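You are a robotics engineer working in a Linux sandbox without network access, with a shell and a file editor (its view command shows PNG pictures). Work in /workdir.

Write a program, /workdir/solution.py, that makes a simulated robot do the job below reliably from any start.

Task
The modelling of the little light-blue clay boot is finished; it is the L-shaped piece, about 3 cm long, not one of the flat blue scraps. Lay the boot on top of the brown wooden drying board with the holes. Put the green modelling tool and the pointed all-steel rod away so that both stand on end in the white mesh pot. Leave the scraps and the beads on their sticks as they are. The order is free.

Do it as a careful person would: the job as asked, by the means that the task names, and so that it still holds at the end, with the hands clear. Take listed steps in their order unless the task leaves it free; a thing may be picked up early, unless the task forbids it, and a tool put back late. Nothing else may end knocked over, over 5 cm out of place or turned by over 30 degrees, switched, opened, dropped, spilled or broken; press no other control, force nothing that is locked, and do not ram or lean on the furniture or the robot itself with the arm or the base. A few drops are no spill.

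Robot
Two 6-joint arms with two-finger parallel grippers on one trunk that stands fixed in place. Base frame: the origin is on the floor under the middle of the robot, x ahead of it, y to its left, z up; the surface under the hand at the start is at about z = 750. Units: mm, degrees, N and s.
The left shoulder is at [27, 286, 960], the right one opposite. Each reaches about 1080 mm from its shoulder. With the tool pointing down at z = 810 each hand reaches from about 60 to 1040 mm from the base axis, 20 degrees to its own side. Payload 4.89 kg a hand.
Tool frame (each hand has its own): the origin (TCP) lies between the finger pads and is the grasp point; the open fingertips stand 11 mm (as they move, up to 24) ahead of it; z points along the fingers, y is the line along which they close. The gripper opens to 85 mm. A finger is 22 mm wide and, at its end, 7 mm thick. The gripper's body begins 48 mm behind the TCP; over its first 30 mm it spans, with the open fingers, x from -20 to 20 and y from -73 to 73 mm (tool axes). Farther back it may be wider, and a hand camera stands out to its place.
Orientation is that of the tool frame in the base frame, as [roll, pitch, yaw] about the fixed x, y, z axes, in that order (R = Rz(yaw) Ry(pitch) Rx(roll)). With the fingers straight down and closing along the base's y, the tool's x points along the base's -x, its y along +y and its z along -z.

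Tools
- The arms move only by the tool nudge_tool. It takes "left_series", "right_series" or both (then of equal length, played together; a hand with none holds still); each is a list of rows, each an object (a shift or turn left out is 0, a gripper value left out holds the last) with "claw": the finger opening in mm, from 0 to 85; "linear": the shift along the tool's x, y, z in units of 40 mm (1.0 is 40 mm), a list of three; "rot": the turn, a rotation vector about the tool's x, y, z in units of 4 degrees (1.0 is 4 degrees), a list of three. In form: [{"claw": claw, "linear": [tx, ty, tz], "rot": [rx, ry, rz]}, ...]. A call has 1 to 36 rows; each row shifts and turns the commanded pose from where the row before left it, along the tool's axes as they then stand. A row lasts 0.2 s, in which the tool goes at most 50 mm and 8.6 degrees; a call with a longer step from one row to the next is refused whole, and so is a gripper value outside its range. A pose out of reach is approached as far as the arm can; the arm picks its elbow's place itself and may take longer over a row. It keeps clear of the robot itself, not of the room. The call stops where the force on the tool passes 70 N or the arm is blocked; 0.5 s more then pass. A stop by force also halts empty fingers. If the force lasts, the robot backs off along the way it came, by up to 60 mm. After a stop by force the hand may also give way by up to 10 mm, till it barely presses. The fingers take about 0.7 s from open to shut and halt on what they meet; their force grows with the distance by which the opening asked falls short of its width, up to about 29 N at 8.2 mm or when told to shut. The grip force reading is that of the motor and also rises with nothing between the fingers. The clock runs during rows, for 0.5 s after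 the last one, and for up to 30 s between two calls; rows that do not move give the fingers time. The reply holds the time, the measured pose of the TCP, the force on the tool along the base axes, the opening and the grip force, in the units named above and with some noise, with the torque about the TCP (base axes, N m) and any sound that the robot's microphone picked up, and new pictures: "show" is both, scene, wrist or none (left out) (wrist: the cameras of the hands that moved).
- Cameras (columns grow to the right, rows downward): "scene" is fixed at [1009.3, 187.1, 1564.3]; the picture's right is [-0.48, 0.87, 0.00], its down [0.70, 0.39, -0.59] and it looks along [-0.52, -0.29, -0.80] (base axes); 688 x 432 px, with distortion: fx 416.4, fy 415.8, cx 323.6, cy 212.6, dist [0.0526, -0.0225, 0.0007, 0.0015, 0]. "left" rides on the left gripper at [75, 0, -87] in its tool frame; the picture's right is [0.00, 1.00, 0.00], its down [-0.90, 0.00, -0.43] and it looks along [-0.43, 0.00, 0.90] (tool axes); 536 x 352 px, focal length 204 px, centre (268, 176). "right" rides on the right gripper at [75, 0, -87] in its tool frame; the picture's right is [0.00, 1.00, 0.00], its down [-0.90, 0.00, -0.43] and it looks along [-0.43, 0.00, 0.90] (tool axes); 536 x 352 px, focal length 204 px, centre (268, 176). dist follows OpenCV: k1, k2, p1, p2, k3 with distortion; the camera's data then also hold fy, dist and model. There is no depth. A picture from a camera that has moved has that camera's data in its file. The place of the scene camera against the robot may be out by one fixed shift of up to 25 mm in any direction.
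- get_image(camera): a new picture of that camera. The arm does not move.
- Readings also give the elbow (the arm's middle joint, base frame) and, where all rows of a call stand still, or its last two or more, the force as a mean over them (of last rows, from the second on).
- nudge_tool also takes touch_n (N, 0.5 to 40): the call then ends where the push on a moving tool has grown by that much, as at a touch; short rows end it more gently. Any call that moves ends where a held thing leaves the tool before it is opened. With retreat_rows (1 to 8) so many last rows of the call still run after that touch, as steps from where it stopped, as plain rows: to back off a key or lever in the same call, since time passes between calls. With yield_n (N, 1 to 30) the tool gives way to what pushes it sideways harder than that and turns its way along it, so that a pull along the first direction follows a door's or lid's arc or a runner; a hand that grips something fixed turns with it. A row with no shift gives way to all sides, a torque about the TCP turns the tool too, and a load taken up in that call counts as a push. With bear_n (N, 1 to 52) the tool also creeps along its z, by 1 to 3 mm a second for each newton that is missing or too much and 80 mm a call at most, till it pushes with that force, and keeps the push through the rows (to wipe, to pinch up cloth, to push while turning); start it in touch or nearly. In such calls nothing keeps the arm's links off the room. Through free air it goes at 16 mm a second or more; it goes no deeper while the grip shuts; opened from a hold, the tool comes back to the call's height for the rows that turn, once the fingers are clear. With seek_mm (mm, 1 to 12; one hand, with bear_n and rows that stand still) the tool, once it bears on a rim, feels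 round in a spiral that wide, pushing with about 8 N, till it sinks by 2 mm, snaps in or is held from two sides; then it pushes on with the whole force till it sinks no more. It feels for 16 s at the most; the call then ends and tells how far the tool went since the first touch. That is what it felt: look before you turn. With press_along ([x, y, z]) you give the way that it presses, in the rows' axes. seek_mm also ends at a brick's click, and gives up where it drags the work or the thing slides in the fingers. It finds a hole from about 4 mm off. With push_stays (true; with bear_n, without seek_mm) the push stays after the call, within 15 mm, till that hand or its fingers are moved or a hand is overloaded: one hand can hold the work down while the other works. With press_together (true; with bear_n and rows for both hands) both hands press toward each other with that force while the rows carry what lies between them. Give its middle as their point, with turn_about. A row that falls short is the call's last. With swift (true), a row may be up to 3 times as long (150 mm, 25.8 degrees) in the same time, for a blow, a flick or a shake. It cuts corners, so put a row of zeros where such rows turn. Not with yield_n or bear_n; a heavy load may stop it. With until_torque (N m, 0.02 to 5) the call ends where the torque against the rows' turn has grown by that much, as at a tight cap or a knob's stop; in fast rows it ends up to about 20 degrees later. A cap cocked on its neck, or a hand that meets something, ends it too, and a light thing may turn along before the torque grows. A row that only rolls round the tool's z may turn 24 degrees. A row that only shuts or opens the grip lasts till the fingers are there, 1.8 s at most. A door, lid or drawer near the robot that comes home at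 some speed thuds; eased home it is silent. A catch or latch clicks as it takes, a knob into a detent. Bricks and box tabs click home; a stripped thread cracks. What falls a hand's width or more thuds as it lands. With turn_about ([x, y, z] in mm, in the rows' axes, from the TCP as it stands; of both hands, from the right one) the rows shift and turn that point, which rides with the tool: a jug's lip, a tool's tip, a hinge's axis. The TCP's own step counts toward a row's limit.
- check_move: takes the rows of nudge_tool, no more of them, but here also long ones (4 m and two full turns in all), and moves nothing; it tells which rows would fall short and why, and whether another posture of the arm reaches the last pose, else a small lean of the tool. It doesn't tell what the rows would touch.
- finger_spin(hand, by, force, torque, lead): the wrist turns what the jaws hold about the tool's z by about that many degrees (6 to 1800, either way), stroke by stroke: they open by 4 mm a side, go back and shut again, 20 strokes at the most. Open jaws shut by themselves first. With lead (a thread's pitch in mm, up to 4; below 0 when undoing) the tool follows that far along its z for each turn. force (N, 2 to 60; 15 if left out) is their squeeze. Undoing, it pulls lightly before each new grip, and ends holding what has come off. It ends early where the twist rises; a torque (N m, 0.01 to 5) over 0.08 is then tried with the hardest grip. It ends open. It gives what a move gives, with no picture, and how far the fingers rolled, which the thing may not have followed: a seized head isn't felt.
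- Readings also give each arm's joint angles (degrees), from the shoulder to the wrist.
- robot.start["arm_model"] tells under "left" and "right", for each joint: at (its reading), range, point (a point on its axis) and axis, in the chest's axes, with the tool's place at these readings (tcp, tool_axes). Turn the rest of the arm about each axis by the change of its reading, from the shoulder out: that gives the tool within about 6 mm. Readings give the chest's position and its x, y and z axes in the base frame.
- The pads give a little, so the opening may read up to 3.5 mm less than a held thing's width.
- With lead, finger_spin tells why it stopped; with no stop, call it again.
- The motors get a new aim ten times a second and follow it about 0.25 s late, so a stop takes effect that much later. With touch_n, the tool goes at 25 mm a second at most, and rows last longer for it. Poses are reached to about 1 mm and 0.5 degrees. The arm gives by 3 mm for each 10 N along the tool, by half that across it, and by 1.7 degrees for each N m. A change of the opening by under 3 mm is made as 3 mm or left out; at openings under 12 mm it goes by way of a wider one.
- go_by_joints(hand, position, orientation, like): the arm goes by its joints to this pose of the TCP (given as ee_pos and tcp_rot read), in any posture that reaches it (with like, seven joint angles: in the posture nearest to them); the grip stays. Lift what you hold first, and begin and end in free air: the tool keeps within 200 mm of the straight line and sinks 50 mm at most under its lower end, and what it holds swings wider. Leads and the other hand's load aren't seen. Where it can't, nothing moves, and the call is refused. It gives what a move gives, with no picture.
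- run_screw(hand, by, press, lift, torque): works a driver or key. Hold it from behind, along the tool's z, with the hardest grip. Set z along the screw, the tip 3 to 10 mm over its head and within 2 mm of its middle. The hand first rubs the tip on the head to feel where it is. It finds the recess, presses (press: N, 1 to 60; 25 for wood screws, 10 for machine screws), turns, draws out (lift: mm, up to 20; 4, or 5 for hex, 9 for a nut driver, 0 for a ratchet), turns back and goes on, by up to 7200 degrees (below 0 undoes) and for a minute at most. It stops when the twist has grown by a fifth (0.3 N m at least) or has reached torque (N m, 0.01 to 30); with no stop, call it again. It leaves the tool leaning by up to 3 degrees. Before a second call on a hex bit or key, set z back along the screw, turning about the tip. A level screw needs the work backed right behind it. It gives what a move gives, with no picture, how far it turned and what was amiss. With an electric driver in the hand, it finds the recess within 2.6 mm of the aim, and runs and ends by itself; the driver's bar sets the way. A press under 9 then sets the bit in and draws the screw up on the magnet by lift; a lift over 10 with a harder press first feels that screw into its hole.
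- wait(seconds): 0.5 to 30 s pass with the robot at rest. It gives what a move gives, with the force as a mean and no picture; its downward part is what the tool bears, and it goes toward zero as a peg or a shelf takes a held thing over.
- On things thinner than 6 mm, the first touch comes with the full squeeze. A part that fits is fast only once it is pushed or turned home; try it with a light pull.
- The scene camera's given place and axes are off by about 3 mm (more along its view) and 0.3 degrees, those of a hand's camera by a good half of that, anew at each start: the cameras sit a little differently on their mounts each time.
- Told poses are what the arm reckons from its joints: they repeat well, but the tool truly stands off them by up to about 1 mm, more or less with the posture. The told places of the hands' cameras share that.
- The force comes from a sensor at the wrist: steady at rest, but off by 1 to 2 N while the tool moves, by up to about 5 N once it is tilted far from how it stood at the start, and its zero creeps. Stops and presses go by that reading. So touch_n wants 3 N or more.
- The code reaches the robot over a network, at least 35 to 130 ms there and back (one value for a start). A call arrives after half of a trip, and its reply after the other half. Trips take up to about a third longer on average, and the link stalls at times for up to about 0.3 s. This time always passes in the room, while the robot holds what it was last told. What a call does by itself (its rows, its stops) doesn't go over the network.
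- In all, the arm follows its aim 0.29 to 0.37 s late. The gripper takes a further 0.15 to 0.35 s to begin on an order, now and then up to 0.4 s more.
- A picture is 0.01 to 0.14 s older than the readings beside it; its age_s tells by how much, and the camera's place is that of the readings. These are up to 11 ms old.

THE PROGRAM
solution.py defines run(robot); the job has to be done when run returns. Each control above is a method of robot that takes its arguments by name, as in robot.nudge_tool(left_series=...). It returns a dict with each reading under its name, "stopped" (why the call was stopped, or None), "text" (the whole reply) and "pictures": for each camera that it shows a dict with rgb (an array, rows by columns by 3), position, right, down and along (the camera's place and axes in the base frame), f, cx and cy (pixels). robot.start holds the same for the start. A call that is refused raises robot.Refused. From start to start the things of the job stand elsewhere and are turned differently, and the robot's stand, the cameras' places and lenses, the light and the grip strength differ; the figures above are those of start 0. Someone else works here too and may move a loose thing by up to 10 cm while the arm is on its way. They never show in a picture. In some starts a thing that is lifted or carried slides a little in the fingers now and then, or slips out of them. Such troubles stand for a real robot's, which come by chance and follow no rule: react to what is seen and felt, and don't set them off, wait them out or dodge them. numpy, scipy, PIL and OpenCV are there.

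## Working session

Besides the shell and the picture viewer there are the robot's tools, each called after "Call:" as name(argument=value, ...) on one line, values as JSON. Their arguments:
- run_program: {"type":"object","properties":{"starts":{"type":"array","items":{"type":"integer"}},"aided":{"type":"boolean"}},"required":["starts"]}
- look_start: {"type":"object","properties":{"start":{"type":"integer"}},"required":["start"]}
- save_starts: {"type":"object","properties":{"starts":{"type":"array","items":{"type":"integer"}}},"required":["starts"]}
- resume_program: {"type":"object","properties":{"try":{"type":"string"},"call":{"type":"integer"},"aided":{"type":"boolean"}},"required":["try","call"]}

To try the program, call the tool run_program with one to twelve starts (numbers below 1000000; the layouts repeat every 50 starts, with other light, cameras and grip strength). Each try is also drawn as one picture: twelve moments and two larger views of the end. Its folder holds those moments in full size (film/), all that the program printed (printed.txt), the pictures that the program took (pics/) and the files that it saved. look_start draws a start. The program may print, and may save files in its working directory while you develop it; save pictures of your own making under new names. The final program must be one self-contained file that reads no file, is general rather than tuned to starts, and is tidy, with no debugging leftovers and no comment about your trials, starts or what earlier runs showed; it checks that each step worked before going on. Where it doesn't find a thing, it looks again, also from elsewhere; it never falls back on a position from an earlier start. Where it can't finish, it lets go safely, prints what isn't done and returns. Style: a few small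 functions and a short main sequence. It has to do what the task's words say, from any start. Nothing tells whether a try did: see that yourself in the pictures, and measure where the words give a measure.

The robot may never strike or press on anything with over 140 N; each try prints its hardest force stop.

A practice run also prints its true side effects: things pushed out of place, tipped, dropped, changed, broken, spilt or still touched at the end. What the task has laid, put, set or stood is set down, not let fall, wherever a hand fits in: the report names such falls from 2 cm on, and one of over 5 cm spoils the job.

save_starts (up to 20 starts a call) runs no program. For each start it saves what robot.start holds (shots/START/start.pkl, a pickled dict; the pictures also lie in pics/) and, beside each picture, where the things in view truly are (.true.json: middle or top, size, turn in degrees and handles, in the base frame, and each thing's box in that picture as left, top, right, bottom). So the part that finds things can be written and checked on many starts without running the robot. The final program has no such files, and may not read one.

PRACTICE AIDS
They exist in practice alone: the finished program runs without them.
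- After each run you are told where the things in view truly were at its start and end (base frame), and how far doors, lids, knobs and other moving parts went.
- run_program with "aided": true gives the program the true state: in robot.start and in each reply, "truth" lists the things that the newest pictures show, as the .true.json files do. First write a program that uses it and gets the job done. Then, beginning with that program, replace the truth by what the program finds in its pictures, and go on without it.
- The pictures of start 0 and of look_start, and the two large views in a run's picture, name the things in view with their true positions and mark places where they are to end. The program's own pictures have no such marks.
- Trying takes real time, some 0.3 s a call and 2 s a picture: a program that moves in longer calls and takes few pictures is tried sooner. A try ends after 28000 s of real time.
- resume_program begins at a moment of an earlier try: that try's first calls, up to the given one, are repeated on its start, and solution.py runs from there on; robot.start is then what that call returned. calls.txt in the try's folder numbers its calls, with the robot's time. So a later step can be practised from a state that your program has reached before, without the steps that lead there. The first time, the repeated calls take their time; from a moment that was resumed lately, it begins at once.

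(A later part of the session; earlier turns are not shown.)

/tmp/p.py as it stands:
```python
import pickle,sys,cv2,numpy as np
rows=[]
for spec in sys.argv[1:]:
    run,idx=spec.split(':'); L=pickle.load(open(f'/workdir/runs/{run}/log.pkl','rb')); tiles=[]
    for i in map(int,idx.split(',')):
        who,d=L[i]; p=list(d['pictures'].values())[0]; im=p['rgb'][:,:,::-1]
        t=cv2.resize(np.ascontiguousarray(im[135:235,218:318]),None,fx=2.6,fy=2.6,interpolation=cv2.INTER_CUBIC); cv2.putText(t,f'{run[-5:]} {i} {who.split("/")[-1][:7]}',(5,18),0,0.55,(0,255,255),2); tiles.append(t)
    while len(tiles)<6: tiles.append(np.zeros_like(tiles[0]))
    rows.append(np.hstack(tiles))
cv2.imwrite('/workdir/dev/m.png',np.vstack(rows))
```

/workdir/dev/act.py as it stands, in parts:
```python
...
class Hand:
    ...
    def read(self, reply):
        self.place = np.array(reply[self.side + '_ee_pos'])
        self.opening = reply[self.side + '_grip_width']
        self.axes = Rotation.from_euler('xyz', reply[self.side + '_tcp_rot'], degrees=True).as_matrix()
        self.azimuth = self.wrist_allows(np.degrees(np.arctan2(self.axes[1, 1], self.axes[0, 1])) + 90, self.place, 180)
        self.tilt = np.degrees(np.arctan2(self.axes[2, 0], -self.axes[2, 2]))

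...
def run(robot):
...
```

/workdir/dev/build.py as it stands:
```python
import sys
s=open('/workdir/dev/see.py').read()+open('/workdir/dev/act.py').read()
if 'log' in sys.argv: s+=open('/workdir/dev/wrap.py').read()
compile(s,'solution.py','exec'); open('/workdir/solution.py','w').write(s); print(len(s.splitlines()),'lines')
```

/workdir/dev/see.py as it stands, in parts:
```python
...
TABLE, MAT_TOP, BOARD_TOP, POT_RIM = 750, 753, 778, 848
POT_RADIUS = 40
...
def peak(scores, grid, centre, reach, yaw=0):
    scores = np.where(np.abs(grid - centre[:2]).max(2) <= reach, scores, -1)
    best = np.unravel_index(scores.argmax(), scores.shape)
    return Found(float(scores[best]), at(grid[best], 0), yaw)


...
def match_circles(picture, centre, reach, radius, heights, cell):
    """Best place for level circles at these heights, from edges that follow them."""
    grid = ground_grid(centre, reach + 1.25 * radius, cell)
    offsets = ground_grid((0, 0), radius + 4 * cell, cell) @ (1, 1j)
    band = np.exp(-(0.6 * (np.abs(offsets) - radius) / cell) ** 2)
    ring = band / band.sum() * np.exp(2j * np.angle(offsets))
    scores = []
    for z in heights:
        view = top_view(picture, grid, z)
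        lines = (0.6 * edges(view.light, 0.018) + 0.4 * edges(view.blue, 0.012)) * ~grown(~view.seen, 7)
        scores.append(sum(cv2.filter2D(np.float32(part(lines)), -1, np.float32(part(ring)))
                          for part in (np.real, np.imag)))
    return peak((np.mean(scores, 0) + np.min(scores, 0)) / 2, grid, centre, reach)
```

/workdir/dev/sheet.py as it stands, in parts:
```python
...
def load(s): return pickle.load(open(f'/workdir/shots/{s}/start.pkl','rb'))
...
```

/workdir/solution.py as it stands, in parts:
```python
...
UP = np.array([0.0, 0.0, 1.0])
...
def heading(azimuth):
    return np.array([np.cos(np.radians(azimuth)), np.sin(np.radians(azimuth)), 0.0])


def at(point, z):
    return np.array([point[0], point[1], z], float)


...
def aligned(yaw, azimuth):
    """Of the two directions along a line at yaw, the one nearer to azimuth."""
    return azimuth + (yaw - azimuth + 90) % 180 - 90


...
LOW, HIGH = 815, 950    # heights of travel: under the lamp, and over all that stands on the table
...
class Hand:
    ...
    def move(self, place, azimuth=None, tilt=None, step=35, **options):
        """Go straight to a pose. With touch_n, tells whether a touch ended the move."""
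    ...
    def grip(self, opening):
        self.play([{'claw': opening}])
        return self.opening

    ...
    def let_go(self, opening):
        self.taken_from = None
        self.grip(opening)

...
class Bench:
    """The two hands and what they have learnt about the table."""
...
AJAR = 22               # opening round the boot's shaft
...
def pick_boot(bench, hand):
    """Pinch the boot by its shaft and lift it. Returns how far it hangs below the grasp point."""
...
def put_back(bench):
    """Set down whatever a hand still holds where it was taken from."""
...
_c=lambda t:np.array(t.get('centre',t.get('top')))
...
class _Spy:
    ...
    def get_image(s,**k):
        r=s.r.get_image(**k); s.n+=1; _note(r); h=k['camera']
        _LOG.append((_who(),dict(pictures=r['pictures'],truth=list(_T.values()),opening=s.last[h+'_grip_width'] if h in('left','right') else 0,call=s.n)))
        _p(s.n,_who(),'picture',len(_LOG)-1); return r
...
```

Call:
run_program(starts=[6,11,15,22], aided=true)

```text
start 6: the program crashed; ended at 0 s after 0 calls; force stops 0; side effects: none; picture: runs/035_start6/film.png
truly, at the start (base frame, mm): creased clay boot middle [603.0, 22.0, 758.0]; wooden drying board middle [718.0, 156.0, 765.0], turned -108.0 degrees; green modelling tool middle [533.0, -28.0, 756.0], turned 37.0 degrees; pot top [254.0, 37.0, 754.0], turned -53.0 degrees; steel detail rod middle [594.0, -70.0, 756.0], turned 36.0 degrees; tablet next key middle [607.0, -268.0, 852.0], slid to -0.0 (shut 0.0, open 1.0); tablet back key middle [595.0, -256.0, 827.0], slid to -0.0 (shut 0.0, open 1.0); blue clay tub lid middle [695.0, 335.0, 792.0], turned -98.0 degrees; white clay tub lid middle [700.0, 440.0, 792.0], turned -90.0 degrees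; white tablet middle [658.0, -194.0, 818.0], turned -136.0 degrees; tablet holder middle [661.0, -197.0, 817.0], turned to 0.1 degrees (shut 0.0, open -45.0); lamp head middle [702.0, -90.0, 1115.0], turned to 15.0 degrees (shut 0.0, open 30.0); black clay tub lid middle [795.0, 385.0, 792.0], turned -90.0 degrees; tablet power key middle [577.0, -237.0, 787.0], slid to -0.0 (shut 0.0, open 1.0); white clay tub middle [700.0, 440.0, 772.0], turned -90.0 degrees; pink clay ball middle [580.0, 395.0, 768.0]
truly, at the end (base frame, mm): creased clay boot middle [603.0, 22.0, 758.0]; wooden drying board middle [718.0, 156.0, 765.0], turned -108.0 degrees; green modelling tool middle [533.0, -28.0, 756.0], turned 37.0 degrees; pot top [254.0, 37.0, 754.0], turned -53.0 degrees; steel detail rod middle [594.0, -70.0, 756.0], turned 36.0 degrees; tablet next key middle [607.0, -268.0, 852.0], slid to -0.0 (shut 0.0, open 1.0); tablet back key middle [595.0, -256.0, 827.0], slid to -0.0 (shut 0.0, open 1.0); blue clay tub lid middle [695.0, 335.0, 792.0], turned -98.0 degrees; white clay tub lid middle [700.0, 440.0, 792.0], turned -90.0 degrees; white tablet middle [658.0, -194.0, 818.0], turned -136.0 degrees; tablet holder middle [661.0, -197.0, 817.0], turned to 0.1 degrees (shut 0.0, open -45.0); lamp head middle [702.0, -90.0, 1115.0], turned to 15.0 degrees (shut 0.0, open 30.0); black clay tub lid middle [795.0, 385.0, 792.0], turned -90.0 degrees; tablet power key middle [577.0, -237.0, 787.0], slid to -0.0 (shut 0.0, open 1.0); white clay tub middle [700.0, 440.0, 772.0], turned -90.0 degrees; pink clay ball middle [580.0, 395.0, 768.0]
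truly, parts that move: tablet next key slides from 0 (shut) to 1 (open) mm: -0 at the start, -0 to -0 on the way, -0 at the end; tablet back key slides from 0 (shut) to 1 (open) mm: -0 at the start, -0 to -0 on the way, -0 at the end; tablet holder turns from 0 (shut) to -45 (open) degrees: 0.1 at the start, 0.1 to 0.1 on the way, 0.1 at the end; lamp head turns from 0 (shut) to 30 (open) degrees: 15 at the start, 15 to 15 on the way, 15 at the end; tablet power key slides from 0 (shut) to 1 (open) mm: -0 at the start, -0 to -0 on the way, -0 at the end
Traceback (most recent call last):
  File "solution.py", line 707, in <module>
    _match,_match_pot,_run,_init=match,match_pot,run,Trouble.__init__
                                       ^^^^^^^^^
NameError: name 'match_pot' is not defined

start 11: the program crashed; ended at 0 s after 0 calls; force stops 0; side effects: none; picture: runs/035_start11/film.png
truly, at the start (base frame, mm): creased clay boot middle [653.0, -28.0, 758.0]; wooden drying board middle [768.0, 106.0, 765.0], turned -108.0 degrees; green modelling tool middle [583.0, -78.0, 756.0], turned 37.0 degrees; pot top [367.0, -312.0, 754.0], turned -15.0 degrees; steel detail rod middle [644.0, -120.0, 756.0], turned 36.0 degrees; pink clay bead middle [770.0, 92.0, 837.0], turned -108.0 degrees; beige clay bead middle [786.0, 138.0, 837.0], turned -108.0 degrees; tablet next key middle [657.0, -318.0, 852.0], slid to -0.0 (shut 0.0, open 1.0); tablet back key middle [645.0, -306.0, 827.0], slid to -0.0 (shut 0.0, open 1.0); bead bowl middle [540.0, -340.0, 767.0], turned -90.0 degrees; pink bead stick middle [771.0, 92.0, 796.0], turned -108.0 degrees; beige bead stick middle [787.0, 139.0, 796.0], turned -108.0 degrees; brush pot middle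 [367.0, -312.0, 799.0], turned -15.0 degrees; blue clay tub lid middle [745.0, 285.0, 792.0], turned -98.0 degrees; large display base middle [600.0, -460.0, 802.0], turned -90.0 degrees; black clay ball middle [638.0, 275.0, 765.0]
truly, at the end (base frame, mm): creased clay boot middle [653.0, -28.0, 758.0]; wooden drying board middle [768.0, 106.0, 765.0], turned -108.0 degrees; green modelling tool middle [583.0, -78.0, 756.0], turned 37.0 degrees; pot top [367.0, -312.0, 754.0], turned -15.0 degrees; steel detail rod middle [644.0, -120.0, 756.0], turned 36.0 degrees; pink clay bead middle [770.0, 92.0, 837.0], turned -108.0 degrees; beige clay bead middle [786.0, 138.0, 837.0], turned -108.0 degrees; tablet next key middle [657.0, -318.0, 852.0], slid to -0.0 (shut 0.0, open 1.0); tablet back key middle [645.0, -306.0, 827.0], slid to -0.0 (shut 0.0, open 1.0); bead bowl middle [540.0, -340.0, 767.0], turned -90.0 degrees; pink bead stick middle [771.0, 92.0, 796.0], turned -108.0 degrees; beige bead stick middle [787.0, 139.0, 796.0], turned -108.0 degrees; brush pot middle [367.0, -312.0, 799.0], turned -15.0 degrees; blue clay tub lid middle [745.0, 285.0, 792.0], turned -98.0 degrees; large display base middle [600.0, -460.0, 802.0], turned -90.0 degrees; black clay ball middle [638.0, 275.0, 765.0]
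truly, parts that move: tablet next key slides from 0 (shut) to 1 (open) mm: -0 at the start, -0 to -0 on the way, -0 at the end; tablet back key slides from 0 (shut) to 1 (open) mm: -0 at the start, -0 to -0 on the way, -0 at the end
Traceback (most recent call last):
  File "solution.py", line 707, in <module>
    _match,_match_pot,_run,_init=match,match_pot,run,Trouble.__init__
                                       ^^^^^^^^^
NameError: name 'match_pot' is not defined

start 15: the program crashed; ended at 0 s after 0 calls; force stops 0; side effects: none; picture: runs/035_start15/film.png
truly, at the start (base frame, mm): creased clay boot middle [603.0, 122.0, 758.0]; wooden drying board middle [718.0, 256.0, 765.0], turned -108.0 degrees; green modelling tool middle [533.0, 72.0, 756.0], turned 37.0 degrees; steel detail rod middle [594.0, 30.0, 756.0], turned 36.0 degrees; tablet next key middle [607.0, -168.0, 852.0], slid to -0.0 (shut 0.0, open 1.0); tablet back key middle [595.0, -156.0, 827.0], slid to -0.0 (shut 0.0, open 1.0); white tablet middle [658.0, -94.0, 818.0], turned -136.0 degrees; tablet holder middle [661.0, -97.0, 817.0], turned to 0.1 degrees (shut 0.0, open -45.0); pink clay bead middle [720.0, 242.0, 837.0], turned -108.0 degrees; beige clay bead middle [736.0, 288.0, 837.0], turned -108.0 degrees; tablet case stand middle [674.0, -111.0, 794.0], turned to 0.0 degrees (shut 0.0, open -40.0); lamp head middle [702.0, 10.0, 1115.0], turned to 15.0 degrees (shut 0.0, open 30.0); tablet power key middle [577.0, -137.0, 787.0], slid to -0.0 (shut 0.0, open 1.0); pink bead stick middle [721.0, 242.0, 796.0], turned -108.0 degrees; beige bead stick middle [737.0, 289.0, 796.0], turned -108.0 degrees; rinse glass middle [715.0, -275.0, 792.0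], turned -90.0 degrees
truly, at the end (base frame, mm): creased clay boot middle [603.0, 122.0, 758.0]; wooden drying board middle [718.0, 256.0, 765.0], turned -108.0 degrees; green modelling tool middle [533.0, 72.0, 756.0], turned 37.0 degrees; steel detail rod middle [594.0, 30.0, 756.0], turned 36.0 degrees; tablet next key middle [607.0, -168.0, 852.0], slid to -0.0 (shut 0.0, open 1.0); tablet back key middle [595.0, -156.0, 827.0], slid to -0.0 (shut 0.0, open 1.0); white tablet middle [658.0, -94.0, 818.0], turned -136.0 degrees; tablet holder middle [661.0, -97.0, 817.0], turned to 0.1 degrees (shut 0.0, open -45.0); pink clay bead middle [720.0, 242.0, 837.0], turned -108.0 degrees; beige clay bead middle [736.0, 288.0, 837.0], turned -108.0 degrees; tablet case stand middle [674.0, -111.0, 794.0], turned to 0.0 degrees (shut 0.0, open -40.0); lamp head middle [702.0, 10.0, 1115.0], turned to 15.0 degrees (shut 0.0, open 30.0); tablet power key middle [577.0, -137.0, 787.0], slid to -0.0 (shut 0.0, open 1.0); pink bead stick middle [721.0, 242.0, 796.0], turned -108.0 degrees; beige bead stick middle [737.0, 289.0, 796.0], turned -108.0 degrees; rinse glass middle [715.0, -275.0, 792.0], turned -90.0 degrees
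truly, parts that move: tablet next key slides from 0 (shut) to 1 (open) mm: -0 at the start, -0 to -0 on the way, -0 at the end; tablet back key slides from 0 (shut) to 1 (open) mm: -0 at the start, -0 to -0 on the way, -0 at the end; tablet holder turns from 0 (shut) to -45 (open) degrees: 0.1 at the start, 0.1 to 0.1 on the way, 0.1 at the end; tablet case stand turns from 0 (shut) to -40 (open) degrees: 0 at the start, 0 to 0 on the way, 0 at the end; lamp head turns from 0 (shut) to 30 (open) degrees: 15 at the start, 15 to 15 on the way, 15 at the end; tablet power key slides from 0 (shut) to 1 (open) mm: -0 at the start, -0 to -0 on the way, -0 at the end
Traceback (most recent call last):
  File "solution.py", line 707, in <module>
    _match,_match_pot,_run,_init=match,match_pot,run,Trouble.__init__
                                       ^^^^^^^^^
NameError: name 'match_pot' is not defined

start 22: the program crashed; ended at 0 s after 0 calls; force stops 0; side effects: none; picture: runs/035_start22/film.png
truly, at the start (base frame, mm): creased clay boot middle [703.0, -78.0, 758.0]; wooden drying board middle [818.0, 56.0, 765.0], turned -108.0 degrees; green modelling tool middle [633.0, -128.0, 756.0], turned 37.0 degrees; pot top [393.0, -494.0, 754.0], turned 50.0 degrees; steel detail rod middle [694.0, -170.0, 756.0], turned 36.0 degrees; large display base middle [650.0, -510.0, 802.0], turned -90.0 degrees; turntable plate middle [650.0, -510.0, 791.0], turned to -0.0 degrees (shut 0.0, open 360.0); pink clay bead middle [820.0, 42.0, 837.0], turned -108.0 degrees; brush pot middle [393.0, -494.0, 799.0], turned 50.0 degrees; beige clay bead middle [836.0, 88.0, 837.0], turned -108.0 degrees; bead bowl middle [590.0, -390.0, 767.0], turned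 -90.0 degrees; pointed clay offcut middle [635.0, -29.0, 755.0]; tablet next key middle [707.0, -368.0, 852.0], slid to -0.0 (shut 0.0, open 1.0); modelling turntable middle [650.0, -510.0, 766.0], turned -90.0 degrees; pink bead stick middle [821.0, 42.0, 796.0], turned -108.0 degrees; tablet back key middle [695.0, -356.0, 827.0], slid to -0.0 (shut 0.0, open 1.0)
truly, at the end (base frame, mm): creased clay boot middle [703.0, -78.0, 758.0]; wooden drying board middle [818.0, 56.0, 765.0], turned -108.0 degrees; green modelling tool middle [633.0, -128.0, 756.0], turned 37.0 degrees; pot top [393.0, -494.0, 754.0], turned 50.0 degrees; steel detail rod middle [694.0, -170.0, 756.0], turned 36.0 degrees; large display base middle [650.0, -510.0, 802.0], turned -90.0 degrees; turntable plate middle [650.0, -510.0, 791.0], turned to -0.0 degrees (shut 0.0, open 360.0); pink clay bead middle [820.0, 42.0, 837.0], turned -108.0 degrees; brush pot middle [393.0, -494.0, 799.0], turned 50.0 degrees; beige clay bead middle [836.0, 88.0, 837.0], turned -108.0 degrees; bead bowl middle [590.0, -390.0, 767.0], turned -90.0 degrees; pointed clay offcut middle [635.0, -29.0, 755.0]; tablet next key middle [707.0, -368.0, 852.0], slid to -0.0 (shut 0.0, open 1.0); modelling turntable middle [650.0, -510.0, 766.0], turned -90.0 degrees; pink bead stick middle [821.0, 42.0, 796.0], turned -108.0 degrees; tablet back key middle [695.0, -356.0, 827.0], slid to -0.0 (shut 0.0, open 1.0)
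truly, parts that move: turntable plate turns from 0 (shut) to 360 (open) degrees: -0 at the start, -0 to -0 on the way, -0 at the end; tablet next key slides from 0 (shut) to 1 (open) mm: -0 at the start, -0 to -0 on the way, -0 at the end; tablet back key slides from 0 (shut) to 1 (open) mm: -0 at the start, -0 to -0 on the way, -0 at the end
Traceback (most recent call last):
  File "solution.py", line 707, in <module>
    _match,_match_pot,_run,_init=match,match_pot,run,Trouble.__init__
                                       ^^^^^^^^^
NameError: name 'match_pot' is not defined
```

```bash
cd /workdir && for f in runs/035*/exp.txt; do echo $f; cut -c1-200 $f; done
```

```text
runs/035*/exp.txt
cut: 'runs/035*/exp.txt': No such file or directory
```

```bash
cd /workdir; grep -n "def nearby" dev/*.py; python - <<'E'
s=open('/workdir/dev/see.py').read()
a="    return peak((np.mean(scores, 0) + np.min(scores, 0)) / 2, grid, centre, reach)\n"
assert s.count(a)==1
s=s.replace(a,a+'''

def match_pot(picture, centre, reach):
    """The pot, by its rim and its foot."""
    return match_circles(picture, centre, reach, POT_RADIUS, (POT_RIM - 1, TABLE + 2), 1.5)


def match_mouth(picture, centre, reach):
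    """The round opening of a boot that stands on its sole."""
    return match_circles(picture, centre, reach, 5.3, [MAT_TOP + 26], 0.5)
''')
open('/workdir/dev/see.py','w').write(s)
open('/workdir/dev/build.py','a').write('''
import ast,builtins
t=ast.parse(open('/workdir/dev/see.py').read()+open('/workdir/dev/act.py').read()); N=list(ast.walk(t))
made={n.id for n in N if isinstance(n,ast.Name) and isinstance(n.ctx,ast.Store)}|{n.name for n in N if isinstance(n,(ast.FunctionDef,ast.ClassDef,ast.ExceptHandler))}|{n.arg for n in N if isinstance(n,ast.arg)}|{n.asname or n.name for n in N if isinstance(n,ast.alias)}
used={n.id for n in N if isinstance(n,ast.Name) and isinstance(n.ctx,ast.Load)}|{n.attr for n in N if isinstance(n,ast.Attribute)}
print('undefined',{n.id for n in N if isinstance(n,ast.Name)}-made-set(dir(builtins)),'unused',made-used-{None,'_','run','__init__'})
''')
E
python dev/build.py log && cat dev/exp5.py >> solution.py && cd /tmp && python - <<'E'
import pickle,numpy as np
new={};old={}
exec(open('/workdir/solution.py').read().split('# ======')[0],new); exec(open('/workdir/dev/final_r9.py').read(),old)
L=pickle.load(open('/workdir/runs/026_start46833/log.pkl','rb'))
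for who,d in L:
    if who.endswith('look_into_pot'):
        p=dict(list(d['pictures'].values())[0]); p['clear']=new['clear_of_fingers'](p,d['opening']); c=np.array([440,40,0.])
        print(new['match_pot'](p,c,120)[:2],old['match_pot'](p,c,120)[:2]); break
E
```

```text
dev/act.py:3:def nearby(model, yaw, spread=15):
dev/act_r5.py:3:def nearby(model, yaw, spread=15):
dev/final_r8.py:225:def nearby(model, yaw, spread=15):
dev/final_r9.py:225:def nearby(model, yaw, spread=15):
dev/solution_rev3_log.py:212:def nearby(model, yaw, spread=15):
730 lines
undefined set() unused set()
(0.5397355556488037, array([449.,  46.,   0.])) (0.5397355556488037, array([449.,  46.,   0.]))
```

Call:
run_program(starts=[6,11,15,22], aided=true)

```text
start 6: the program ran to its end; ended at 519 s after 303 calls; force stops 0; side effects: none; picture: runs/036_start6/film.png
truly, at the start (base frame, mm): creased clay boot middle [603.0, 22.0, 758.0]; wooden drying board middle [718.0, 156.0, 765.0], turned -108.0 degrees; green modelling tool middle [533.0, -28.0, 756.0], turned 37.0 degrees; pot top [254.0, 37.0, 754.0], turned -53.0 degrees; steel detail rod middle [594.0, -70.0, 756.0], turned 36.0 degrees; tablet next key middle [607.0, -268.0, 852.0], slid to -0.0 (shut 0.0, open 1.0); tablet back key middle [595.0, -256.0, 827.0], slid to -0.0 (shut 0.0, open 1.0); blue clay tub lid middle [695.0, 335.0, 792.0], turned -98.0 degrees; white clay tub lid middle [700.0, 440.0, 792.0], turned -90.0 degrees; white tablet middle [658.0, -194.0, 818.0], turned -136.0 degrees; tablet holder middle [661.0, -197.0, 817.0], turned to 0.1 degrees (shut 0.0, open -45.0); lamp head middle [702.0, -90.0, 1115.0], turned to 15.0 degrees (shut 0.0, open 30.0); black clay tub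 lid middle [795.0, 385.0, 792.0], turned -90.0 degrees; tablet power key middle [577.0, -237.0, 787.0], slid to -0.0 (shut 0.0, open 1.0); white clay tub middle [700.0, 440.0, 772.0], turned -90.0 degrees; pink clay ball middle [580.0, 395.0, 768.0]
truly, at the end (base frame, mm): creased clay boot middle [564.0, 83.0, 758.0]; wooden drying board middle [718.0, 156.0, 765.0], turned -108.0 degrees; green modelling tool middle [533.0, -28.0, 756.0], turned 37.0 degrees; steel detail rod middle [594.0, -70.0, 756.0], turned 36.0 degrees; pointed clay offcut middle [535.0, 71.0, 755.0]; clay trimming middle [499.0, 130.0, 754.0], turned -90.0 degrees; oval clay offcut middle [648.0, 64.0, 755.0]; clay trimming middle [520.0, 170.0, 753.0], turned -90.0 degrees; grey craft mat middle [615.0, 1.0, 751.0], turned -90.0 degrees; big clay offcut middle [602.0, -27.0, 755.0]; pink bead stick middle [721.0, 142.0, 796.0], turned -108.0 degrees; pink clay bead middle [720.0, 142.0, 837.0], turned -108.0 degrees; beige clay bead middle [736.0, 188.0, 837.0], turned -108.0 degrees; beige bead stick middle [737.0, 189.0, 796.0], turned -108.0 degrees; black clay ball middle [588.0, 325.0, 765.0]; pink ball stylus middle [809.0, 59.0, 755.0], turned -85.0 degrees
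truly, parts that move: tablet next key slides from 0 (shut) to 1 (open) mm: -0 at the start, -0 to -0 on the way, -0 at the end; tablet back key slides from 0 (shut) to 1 (open) mm: -0 at the start, -0 to -0 on the way, -0 at the end; tablet holder turns from 0 (shut) to -45 (open) degrees: 0.1 at the start, 0.1 to 0.1 on the way, 0.1 at the end; lamp head turns from 0 (shut) to 30 (open) degrees: 15 at the start, 15 to 15 on the way, 15 at the end; tablet power key slides from 0 (shut) to 1 (open) mm: -0 at the start, -0 to -0 on the way, -0 at the end; tablet case stand turns from 0 (shut) to -40 (open) degrees: 0 at the start, 0 to 0 on the way, 0 at the end; turntable plate turns from 0 (shut) to 360 (open) degrees: -0 at the start, -0 to -0 on the way, -0 at the end
trouble: the boot is not in the fingers
trouble: the boot is not in the fingers
trouble: the boot is not in the fingers
trouble: the boot is not in the fingers
trouble: the boot is not in the fingers
trouble: the boot is not in the fingers
trouble: the boot is not in the fingers
trouble: the boot is not in the fingers

start 11: the program ran to its end; ended at 577 s after 325 calls; force stops 0; side effects: none; picture: runs/036_start11/film.png
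truly, at the start (base frame, mm): creased clay boot middle [653.0, -28.0, 758.0]; wooden drying board middle [768.0, 106.0, 765.0], turned -108.0 degrees; green modelling tool middle [583.0, -78.0, 756.0], turned 37.0 degrees; pot top [367.0, -312.0, 754.0], turned -15.0 degrees; steel detail rod middle [644.0, -120.0, 756.0], turned 36.0 degrees; pink clay bead middle [770.0, 92.0, 837.0], turned -108.0 degrees; beige clay bead middle [786.0, 138.0, 837.0], turned -108.0 degrees; tablet next key middle [657.0, -318.0, 852.0], slid to -0.0 (shut 0.0, open 1.0); tablet back key middle [645.0, -306.0, 827.0], slid to -0.0 (shut 0.0, open 1.0); bead bowl middle [540.0, -340.0, 767.0], turned -90.0 degrees; pink bead stick middle [771.0, 92.0, 796.0], turned -108.0 degrees; beige bead stick middle [787.0, 139.0, 796.0], turned -108.0 degrees; brush pot middle [367.0, -312.0, 799.0], turned -15.0 degrees; blue clay tub lid middle [745.0, 285.0, 792.0], turned -98.0 degrees; large display base middle [600.0, -460.0, 802.0], turned -90.0 degrees; black clay ball middle [638.0, 275.0, 765.0]
truly, at the end (base frame, mm): creased clay boot middle [632.0, 35.0, 758.0]; wooden drying board middle [768.0, 106.0, 765.0], turned -108.0 degrees; green modelling tool middle [583.0, -78.0, 756.0], turned 37.0 degrees; steel detail rod middle [644.0, -120.0, 756.0], turned 36.0 degrees; oval clay offcut middle [698.0, 14.0, 755.0]; pointed clay offcut middle [585.0, 21.0, 755.0]; clay trimming middle [674.0, -41.0, 754.0], turned -90.0 degrees; clay trimming middle [702.0, -31.0, 754.0], turned -90.0 degrees; clay trimming middle [549.0, 80.0, 754.0], turned -90.0 degrees; grey craft mat middle [665.0, -49.0, 751.0], turned -90.0 degrees; clay trimming middle [570.0, 120.0, 753.0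], turned -90.0 degrees; clay trimming middle [651.0, -59.0, 753.0], turned -90.0 degrees; pink bead stick middle [771.0, 92.0, 796.0], turned -108.0 degrees; pink clay bead middle [770.0, 92.0, 837.0], turned -108.0 degrees; big clay offcut middle [652.0, -77.0, 755.0]; beige clay bead middle [786.0, 138.0, 837.0], turned -108.0 degrees
truly, parts that move: tablet next key slides from 0 (shut) to 1 (open) mm: -0 at the start, -0 to -0 on the way, -0 at the end; tablet back key slides from 0 (shut) to 1 (open) mm: -0 at the start, -0 to -0 on the way, -0 at the end; turntable plate turns from 0 (shut) to 360 (open) degrees: -0 at the start, -0 to -0 on the way, -0 at the end; tablet holder turns from 0 (shut) to -45 (open) degrees: 0.1 at the start, 0.1 to 0.1 on the way, 0.1 at the end; tablet case stand turns from 0 (shut) to -40 (open) degrees: 0 at the start, 0 to 0 on the way, 0 at the end; lamp head turns from 0 (shut) to 30 (open) degrees: 15 at the start, 15 to 15 on the way, 15 at the end; tablet power key slides from 0 (shut) to 1 (open) mm: -0 at the start, -0 to -0 on the way, -0 at the end
trouble: the boot is not in the fingers
trouble: the boot is not in the fingers
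trouble: the boot is not in the fingers
trouble: the boot is not in the fingers
trouble: the boot is not in the fingers
trouble: the boot is not in the fingers
trouble: the boot is not in the fingers
trouble: the boot is not in the fingers
trouble: the boot is not in the fingers

start 15: the program ran to its end; ended at 554 s after 326 calls; force stops 0; side effects: none; picture: runs/036_start15/film.png
truly, at the start (base frame, mm): creased clay boot middle [603.0, 122.0, 758.0]; wooden drying board middle [718.0, 256.0, 765.0], turned -108.0 degrees; green modelling tool middle [533.0, 72.0, 756.0], turned 37.0 degrees; steel detail rod middle [594.0, 30.0, 756.0], turned 36.0 degrees; tablet next key middle [607.0, -168.0, 852.0], slid to -0.0 (shut 0.0, open 1.0); tablet back key middle [595.0, -156.0, 827.0], slid to -0.0 (shut 0.0, open 1.0); white tablet middle [658.0, -94.0, 818.0], turned -136.0 degrees; tablet holder middle [661.0, -97.0, 817.0], turned to 0.1 degrees (shut 0.0, open -45.0); pink clay bead middle [720.0, 242.0, 837.0], turned -108.0 degrees; beige clay bead middle [736.0, 288.0, 837.0], turned -108.0 degrees; tablet case stand middle [674.0, -111.0, 794.0], turned to 0.0 degrees (shut 0.0, open -40.0); lamp head middle [702.0, 10.0, 1115.0], turned to 15.0 degrees (shut 0.0, open 30.0); tablet power key middle [577.0, -137.0, 787.0], slid to -0.0 (shut 0.0, open 1.0); pink bead stick middle [721.0, 242.0, 796.0], turned -108.0 degrees; beige bead stick middle [737.0, 289.0, 796.0], turned -108.0 degrees; rinse glass middle [715.0, -275.0, 792.0], turned -90.0 degrees
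truly, at the end (base frame, mm): creased clay boot middle [569.0, 181.0, 758.0]; wooden drying board middle [718.0, 256.0, 765.0], turned -108.0 degrees; green modelling tool middle [533.0, 72.0, 756.0], turned 37.0 degrees; pot top [284.0, -271.0, 754.0], turned 40.0 degrees; steel detail rod middle [594.0, 30.0, 756.0], turned 36.0 degrees; pointed clay offcut middle [535.0, 171.0, 755.0]; oval clay offcut middle [648.0, 164.0, 755.0]; clay trimming middle [499.0, 230.0, 754.0], turned -90.0 degrees; clay trimming middle [624.0, 108.0, 754.0], turned -90.0 degrees; clay trimming middle [520.0, 270.0, 753.0], turned -90.0 degrees; grey craft mat middle [615.0, 101.0, 751.0], turned -90.0 degrees; clay trimming middle [601.0, 91.0, 753.0], turned -90.0 degrees; big clay offcut middle [602.0, 73.0, 755.0]; pink clay bead middle [720.0, 242.0, 837.0], turned -108.0 degrees; beige clay bead middle [736.0, 288.0, 837.0], turned -108.0 degrees; black clay ball middle [588.0, 425.0, 765.0]
truly, parts that move: tablet next key slides from 0 (shut) to 1 (open) mm: -0 at the start, -0 to -0 on the way, -0 at the end; tablet back key slides from 0 (shut) to 1 (open) mm: -0 at the start, -0 to -0 on the way, -0 at the end; tablet holder turns from 0 (shut) to -45 (open) degrees: 0.1 at the start, 0.1 to 0.1 on the way, 0.1 at the end; tablet case stand turns from 0 (shut) to -40 (open) degrees: 0 at the start, 0 to 0 on the way, 0 at the end; lamp head turns from 0 (shut) to 30 (open) degrees: 15 at the start, 15 to 15 on the way, 15 at the end; tablet power key slides from 0 (shut) to 1 (open) mm: -0 at the start, -0 to -0 on the way, -0 at the end; turntable plate turns from 0 (shut) to 360 (open) degrees: -0 at the start, -0 to -0 on the way, -0 at the end
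trouble: the boot is not in the fingers
trouble: the boot is not in the fingers
trouble: the boot is not in the fingers
trouble: the boot is not in the fingers
trouble: the boot is not in the fingers
trouble: the boot is not in the fingers
trouble: the boot is not in the fingers
trouble: the boot is not in the fingers
trouble: the boot is not in the fingers

start 22: the program ran to its end; ended at 511 s after 272 calls; force stops 0; side effects: none; picture: runs/036_start22/film.png
truly, at the start (base frame, mm): creased clay boot middle [703.0, -78.0, 758.0]; wooden drying board middle [818.0, 56.0, 765.0], turned -108.0 degrees; green modelling tool middle [633.0, -128.0, 756.0], turned 37.0 degrees; pot top [393.0, -494.0, 754.0], turned 50.0 degrees; steel detail rod middle [694.0, -170.0, 756.0], turned 36.0 degrees; large display base middle [650.0, -510.0, 802.0], turned -90.0 degrees; turntable plate middle [650.0, -510.0, 791.0], turned to -0.0 degrees (shut 0.0, open 360.0); pink clay bead middle [820.0, 42.0, 837.0], turned -108.0 degrees; brush pot middle [393.0, -494.0, 799.0], turned 50.0 degrees; beige clay bead middle [836.0, 88.0, 837.0], turned -108.0 degrees; bead bowl middle [590.0, -390.0, 767.0], turned -90.0 degrees; pointed clay offcut middle [635.0, -29.0, 755.0]; tablet next key middle [707.0, -368.0, 852.0], slid to -0.0 (shut 0.0, open 1.0); modelling turntable middle [650.0, -510.0, 766.0], turned -90.0 degrees; pink bead stick middle [821.0, 42.0, 796.0], turned -108.0 degrees; tablet back key middle [695.0, -356.0, 827.0], slid to -0.0 (shut 0.0, open 1.0)
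truly, at the end (base frame, mm): creased clay boot middle [673.0, -16.0, 758.0]; wooden drying board middle [818.0, 56.0, 765.0], turned -108.0 degrees; green modelling tool middle [633.0, -128.0, 756.0], turned 37.0 degrees; pot top [393.0, -494.0, 754.0], turned 50.0 degrees; steel detail rod middle [694.0, -170.0, 756.0], turned 36.0 degrees; pointed clay offcut middle [635.0, -29.0, 755.0]; oval clay offcut middle [748.0, -36.0, 755.0]; clay trimming middle [599.0, 30.0, 754.0], turned -90.0 degrees; grey craft mat middle [715.0, -99.0, 751.0], turned -90.0 degrees; clay trimming middle [620.0, 70.0, 753.0], turned -90.0 degrees; big clay offcut middle [702.0, -127.0, 755.0]; pink bead stick middle [821.0, 42.0, 796.0], turned -108.0 degrees; pink clay bead middle [820.0, 42.0, 837.0], turned -108.0 degrees; beige bead stick middle [837.0, 89.0, 796.0], turned -108.0 degrees; pink ball stylus middle [909.0, -41.0, 755.0], turned -85.0 degrees; black clay ball middle [688.0, 225.0, 765.0]
truly, parts that move: turntable plate turns from 0 (shut) to 360 (open) degrees: -0 at the start, -0 to -0 on the way, -0 at the end; tablet next key slides from 0 (shut) to 1 (open) mm: -0 at the start, -0 to -0 on the way, -0 at the end; tablet back key slides from 0 (shut) to 1 (open) mm: -0 at the start, -0 to -0 on the way, -0 at the end; tablet power key slides from 0 (shut) to 1 (open) mm: -0 at the start, -0 to -0 on the way, -0 at the end; tablet holder turns from 0 (shut) to -45 (open) degrees: 0.1 at the start, 0.1 to 0.1 on the way, 0.1 at the end; tablet case stand turns from 0 (shut) to -40 (open) degrees: 0 at the start, 0 to 0 on the way, 0 at the end
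trouble: the boot is not in the fingers
trouble: the boot is not in the fingers
trouble: the boot is not in the fingers
trouble: the boot is not in the fingers
trouble: the boot is not in the fingers
trouble: the boot is not in the fingers
trouble: the boot is not in the fingers
trouble: the boot is not in the fingers
```

```bash
cd /workdir && for f in runs/036*/exp.txt; do echo $f; cut -c1-200 $f; done
```

```text
runs/036_start11/exp.txt
14.3 w 8.8 1.7s al 15.0 lat 4.5 z 779 az 214 p5 ok pic 7
14.3 w 8.8 1.5s al 13.7 lat 6.8 z 779 az 323 p11 ok pic 13
14.3 w 10.3 1.5s al 16.0 lat 0.7 z 779 az -8 p17 | w 8.8 1.4s al 15.4 lat 5.4 z 778 az 322 p20 ok pic 22
17.7 w 8.8 1.5s al 20.3 lat 4.3 z 779 az 206 p26 TROUBLE the boot is not in the fingers pic 27
17.7 w 8.8 1.4s al 20.0 lat 5.0 z 779 az 206 p31 TROUBLE the boot is not in the fingers pic 32
17.7 w 8.8 1.5s al 20.3 lat 4.7 z 780 az 206 p36 TROUBLE the boot is not in the fingers pic 37
17.7 w 8.8 1.5s al 20.1 lat 5.1 z 778 az 202 p41 TROUBLE the boot is not in the fingers pic 42
17.7 w 8.8 1.5s al 19.5 lat 5.3 z 779 az 200 p46 TROUBLE the boot is not in the fingers pic 47
17.7 w 8.8 1.4s al 18.8 lat 5.8 z 778 az 202 p51 TROUBLE the boot is not in the fingers pic 52
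17.7 w 8.8 1.4s al 19.3 lat 5.0 z 779 az 208 p56 TROUBLE the boot is not in the fingers pic 57
17.7 w 8.8 1.8s al 19.2 lat 5.3 z 778 az 208 p61 TROUBLE the boot is not in the fingers pic 62
17.7 w 8.8 1.6s al 19.3 lat 5.1 z 779 az 212 p66 TROUBLE the boot is not in the fingers pic 67
runs/036_start15/exp.txt
14.3 w 8.9 1.2s al 15.5 lat 5.0 z 779 az 214 p5 ok pic 7
14.3 w 8.9 1.4s al 15.0 lat 2.7 z 779 az 332 p11 ok pic 13
14.3 w 9.1 1.4s al 14.3 lat 5.8 z 779 az 334 p17 ok pic 19
17.7 w 8.9 1.2s al 20.1 lat 4.5 z 778 az 208 p23 TROUBLE the boot is not in the fingers pic 24
17.7 w 10.1 1.5s al 19.5 lat 4.6 z 778 az 206 p28 | w 9.1 1.4s al 19.6 lat 5.6 z 779 az 204 p31 TROUBLE the boot is not in the fingers pic 32
17.7 w 8.9 1.2s al 20.2 lat 5.2 z 779 az 208 p36 TROUBLE the boot is not in the fingers pic 37
17.7 w 8.9 1.4s al 19.3 lat 4.4 z 780 az 210 p41 TROUBLE the boot is not in the fingers pic 42
17.7 w 10.3 1.4s al 18.6 lat 4.8 z 778 az 212 p46 | w 8.9 1.8s al 18.8 lat 5.8 z 780 az 212 p49 TROUBLE the boot is not in the fingers pic 50
17.7 w 10.3 1.4s al 1.8 lat 8.8 z 790 az 210 p54 | w 10.1 1.4s al 0.4 lat 8.5 z 790 az 200 p57 | w 8.9 1.3s al 0.7 lat 8.9 z 789 az 200 p60 TROUBLE the boot is not in the fingers pic 61
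17.7 w 8.9 1.4s al 1.1 lat 9.4 z 789 az 200 p65 TROUBLE the boot is not in the fingers pic 66
17.7 w 8.9 1.4s al -0.2 lat 8.5 z 790 az 200 p70 TROUBLE the boot is not in the fingers pic 71
17.7 w 8.9 1.5s al 0.3 lat 9.1 z 789 az 190 p75 TROUBLE the boot is not in the fingers pic 76
runs/036_start22/exp.txt
14.3 w 8.8 1.5s al 13.7 lat 5.0 z 779 az 214 p5 ok pic 7
14.3 w 8.8 1.5s al 14.2 lat 6.6 z 780 az 320 p11 ok pic 13
14.3 w 8.8 1.5s al 16.1 lat 1.9 z 778 az -10 p17 ok pic 19
17.7 w 8.8 1.5s al 18.0 lat 4.0 z 780 az 206 p23 ok pic 25
17.7 w 9.2 1.5s al 2.2 lat 5.4 z 789 az 130 p29 TROUBLE the boot is not in the fingers pic 30
17.7 w 8.8 1.5s al 2.2 lat 4.8 z 789 az 130 p34 TROUBLE the boot is not in the fingers pic 35
17.7 w 8.8 1.8s al 1.2 lat 5.6 z 789 az 130 p39 TROUBLE the boot is not in the fingers pic 40
17.7 w 8.8 1.5s al 2.2 lat 5.9 z 788 az 130 p44 TROUBLE the boot is not in the fingers pic 45
17.7 w 8.8 1.5s al 2.7 lat 5.2 z 789 az 130 p49 TROUBLE the boot is not in the fingers pic 50
17.7 w 8.8 1.4s al 2.6 lat 5.9 z 789 az 130 p54 TROUBLE the boot is not in the fingers pic 55
17.7 w 8.8 1.4s al 1.8 lat 6.2 z 789 az 130 p59 TROUBLE the boot is not in the fingers pic 60
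17.7 w 8.8 1.5s al 1.9 lat 5.6 z 789 az 130 p64 TROUBLE the boot is not in the fingers pic 65
runs/036_start6/exp.txt
14.3 w 9.3 1.4s al 13.9 lat 4.5 z 778 az 214 p5 ok pic 7
14.3 w 8.7 1.5s al 13.9 lat 8.6 z 778 az 324 p11 ok pic 13
14.3 w 8.7 1.3s al 16.3 lat 3.4 z 779 az -6 p17 ok pic 19
17.7 w 8.7 1.3s al 19.0 lat 4.0 z 779 az 214 p23 TROUBLE the boot is not in the fingers pic 24
17.7 w 8.7 1.4s al 18.4 lat 5.2 z 779 az 214 p28 TROUBLE the boot is not in the fingers pic 29
17.7 w 8.7 1.3s al 20.2 lat 4.7 z 778 az 218 p33 TROUBLE the boot is not in the fingers pic 34
17.7 w 8.7 1.5s al 18.6 lat 3.7 z 779 az 218 p38 ok pic 40
17.7 w 9.3 1.1s al -0.3 lat 4.1 z 789 az 140 p44 TROUBLE the boot is not in the fingers pic 45
17.7 w 8.7 1.3s al 0.7 lat 6.4 z 789 az 160 p49 TROUBLE the boot is not in the fingers pic 50
17.7 w 8.7 1.3s al 0.0 lat 5.5 z 789 az 140 p54 TROUBLE the boot is not in the fingers pic 55
17.7 w 8.7 1.4s al 1.4 lat 5.5 z 789 az 160 p59 TROUBLE the boot is not in the fingers pic 60
17.7 w 10.5 1.3s al -0.0 lat 5.3 z 789 az 140 p64 | w 9.3 1.3s al -0.8 lat 5.0 z 788 az 140 p67 TROUBLE the boot is not in the fingers pic 68
```

```bash
cd /workdir; grep -n "picture 25$" -A5 runs/036_start22/trace.txt | cut -c1-110; grep "picture 40$" -A4 runs/036_start6/trace.txt | cut -c1-60;  grep "picture 50$" -A3 runs/036_start15/trace.txt | cut -c1-60
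cat > dev/exp6.py <<'E'

def _exp(robot):
    out=open('exp.txt','w'); bench=Bench(robot); bench.mat=at(_c(_T['green modelling tool'])[:2]+(82,29),0); hand=bench.left; hand.grip(AJAR)
    take=Hand.take; rec=[]; sg=shaft_grasp
    def spy(self,o):
        e=self.place-_c(_T['creased clay boot']); az=self.azimuth-180; robot.get_image(camera='left'); t=robot.last['t']; f=robot.last['left_ft_force'][2]; w=take(self,o)
        rec.append(f'w {w} g {robot.last["left_gripper_force"]} {robot.last["t"]-t:.1f}s fz {f} al {e@heading(az):.1f} lat {e@heading(az+90):.1f} z {self.place[2]:.1f} az {self.azimuth:.0f} p{len(_LOG)-1}'); return w
    Hand.take=spy
    for h,turn in _CASES:
        def mine(*a):
            g,az=sg(*a)
            return (g+(h-12)*UP,aligned(az+turn,180)) if g[2]>785 else (g,az)
        globals()['shaft_grasp']=mine; rec.clear()
        try:
            hang=pick_boot(bench,hand); spot=hand.place.copy()
            hand.move(at(spot,MAT_TOP+hang+0.3),step=3,touch_n=3); hand.let_go(AJAR); hand.move(at(hand.place,LOW+15),step=10)
            print(h,turn,' | '.join(rec),'ok',file=out,flush=True)
        except Trouble as t:
            print(h,turn,' | '.join(rec),'TROUBLE',t,file=out,flush=True); put_back(bench)
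_run=_exp
_CASES=[(10.5,0),(9,0),(9,0),(7.5,0),(10,90),(8,90),(6,90),(4,90),(2,90)]
E
python dev/build.py log && cat dev/exp6.py >> solution.py
```

```text
148:108 check_boot_held picture 25
149-     truth creased clay boot [677. -12. 758.] None None
150-109  l t 204.9 n5  [689.2 -15.9 780.3] [-180.    0.  143.] F [0.0, -0.2, 1.8] w 8.8 g 0.3  
151-     truth creased clay boot [673. -17. 758.] None None
152-110  l t 206.7 claw 22 [689.3 -16.  779.4] [-180.    0.  143.] F [-0.2, -0.2, 0.9] w 21.6 g 0.0  
153-111  l t 208.6 n6  [689.2 -15.7 829.8] [180.   0. 143.] F [0.4, 0.3, -0.8] w 21.6 g 0.1  
190 check_boot_held picture 40
     truth creased clay boot [567.  88. 758.] None None
191  l t 325.9 n4  [579.2  90.5 779.9] [180.   0. 170.] F [0
     truth creased clay boot [565.  82. 758.] None None
192  l t 327.4 claw 22 [579.1  90.6 779.5] [180.   0. 170.] 
211 pick_boot/check_boot_held picture 50
212 pick_boot/check_boot_held l t 363.0 claw 22 [581.7 177.8
  TROUBLE ('the boot is not in the fingers',)
213 pick_boot/search l t 364.5 n4  [581.5 178.  950.2] [-180
730 lines
undefined set() unused set()
```

Call:
resume_program(try="036_start22", call=111, aided=true)

```text
start 22: the program ran to its end; ended at 618 s after 212 calls; force stops 0; side effects: none; picture: runs/037_start22/film.png
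truly, at the start (base frame, mm): creased clay boot middle [703.0, -78.0, 758.0]; wooden drying board middle [818.0, 56.0, 765.0], turned -108.0 degrees; green modelling tool middle [633.0, -128.0, 756.0], turned 37.0 degrees; pot top [393.0, -494.0, 754.0], turned 50.0 degrees; steel detail rod middle [694.0, -170.0, 756.0], turned 36.0 degrees; large display base middle [650.0, -510.0, 802.0], turned -90.0 degrees; turntable plate middle [650.0, -510.0, 791.0], turned to -0.0 degrees (shut 0.0, open 360.0); pink clay bead middle [820.0, 42.0, 837.0], turned -108.0 degrees; brush pot middle [393.0, -494.0, 799.0], turned 50.0 degrees; beige clay bead middle [836.0, 88.0, 837.0], turned -108.0 degrees; bead bowl middle [590.0, -390.0, 767.0], turned -90.0 degrees; pointed clay offcut middle [635.0, -29.0, 755.0]; tablet next key middle [707.0, -368.0, 852.0], slid to -0.0 (shut 0.0, open 1.0); modelling turntable middle [650.0, -510.0, 766.0], turned -90.0 degrees; pink bead stick middle [821.0, 42.0, 796.0], turned -108.0 degrees; tablet back key middle [695.0, -356.0, 827.0], slid to -0.0 (shut 0.0, open 1.0)
truly, at the end (base frame, mm): creased clay boot middle [677.0, -15.0, 758.0]; wooden drying board middle [818.0, 56.0, 765.0], turned -108.0 degrees; green modelling tool middle [633.0, -128.0, 756.0], turned 37.0 degrees; pot top [393.0, -494.0, 754.0], turned 50.0 degrees; steel detail rod middle [694.0, -170.0, 756.0], turned 36.0 degrees; pointed clay offcut middle [635.0, -29.0, 755.0]; oval clay offcut middle [748.0, -36.0, 755.0]; clay trimming middle [724.0, -92.0, 754.0], turned -90.0 degrees; clay trimming middle [599.0, 30.0, 754.0], turned -90.0 degrees; grey craft mat middle [715.0, -99.0, 751.0], turned -90.0 degrees; clay trimming middle [701.0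, -109.0, 753.0], turned -90.0 degrees; clay trimming middle [752.0, -82.0, 754.0], turned -90.0 degrees; clay trimming middle [620.0, 70.0, 753.0], turned -90.0 degrees; big clay offcut middle [702.0, -127.0, 755.0]; pink clay bead middle [820.0, 42.0, 837.0], turned -108.0 degrees; pink ball stylus middle [909.0, -41.0, 755.0], turned -85.0 degrees
truly, parts that move: turntable plate turns from 0 (shut) to 360 (open) degrees: -0 at the start, -0 to -0 on the way, -0 at the end; tablet next key slides from 0 (shut) to 1 (open) mm: -0 at the start, -0 to -0 on the way, -0 at the end; tablet back key slides from 0 (shut) to 1 (open) mm: -0 at the start, -0 to -0 on the way, -0 at the end; tablet power key slides from 0 (shut) to 1 (open) mm: -0 at the start, -0 to -0 on the way, -0 at the end; tablet holder turns from 0 (shut) to -45 (open) degrees: 0.1 at the start, 0.1 to 0.1 on the way, 0.1 at the end
trouble: the boot is not in the fingers
trouble: the boot is not in the fingers
```

```bash
cd /workdir && cut -c1-220 runs/037*/exp.txt; python - <<'E'
import re,subprocess
p=[int(x) for l in open('/workdir/runs/037_start22/exp.txt') for x in re.findall(r' p(\d+)',l)[-1:]]
idx=[j for i in p for j in (i,i+1)]
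subprocess.run(['python','/tmp/p.py']+['037_start22:'+','.join(map(str,idx[k:k+6])) for k in range(0,len(idx),6)])
E
```

```text
10.5 0 w 9.2 g 0.1 1.4s fz -0.2 al 1.8 lat 5.1 z 787.1 az 130 p3 TROUBLE the boot is not in the fingers
9 0 w 8.8 g 0.1 1.5s fz -0.2 al 2.1 lat 4.8 z 786.2 az 130 p8 ok
9 0 w 8.8 g 0.1 1.9s fz 0.3 al 2.2 lat 5.4 z 786.1 az 130 p13 ok
7.5 0 w 9.2 g 0.0 1.5s fz 0.5 al 1.7 lat 5.7 z 785.0 az 130 p18 TROUBLE the boot is not in the fingers
10 90 w 8.8 g 0.0 1.5s fz -0.5 al 5.2 lat -1.9 z 786.6 az 230 p23 ok
8 90 w 8.8 g 0.1 1.5s fz 0.8 al 6.1 lat -2.4 z 786.2 az 220 p28 ok
6 90 w 9.2 g 0.0 1.4s fz -0.5 al 6.2 lat -0.3 z 782.7 az 210 p34 ok
4 90 w 8.8 g 0.4 1.4s fz 0.5 al 5.3 lat -0.7 z 780.3 az 210 p40 ok
2 90 w 9.2 g 0.3 1.5s fz -0.3 al 5.2 lat -1.8 z 779.1 az 210 p46 ok
```

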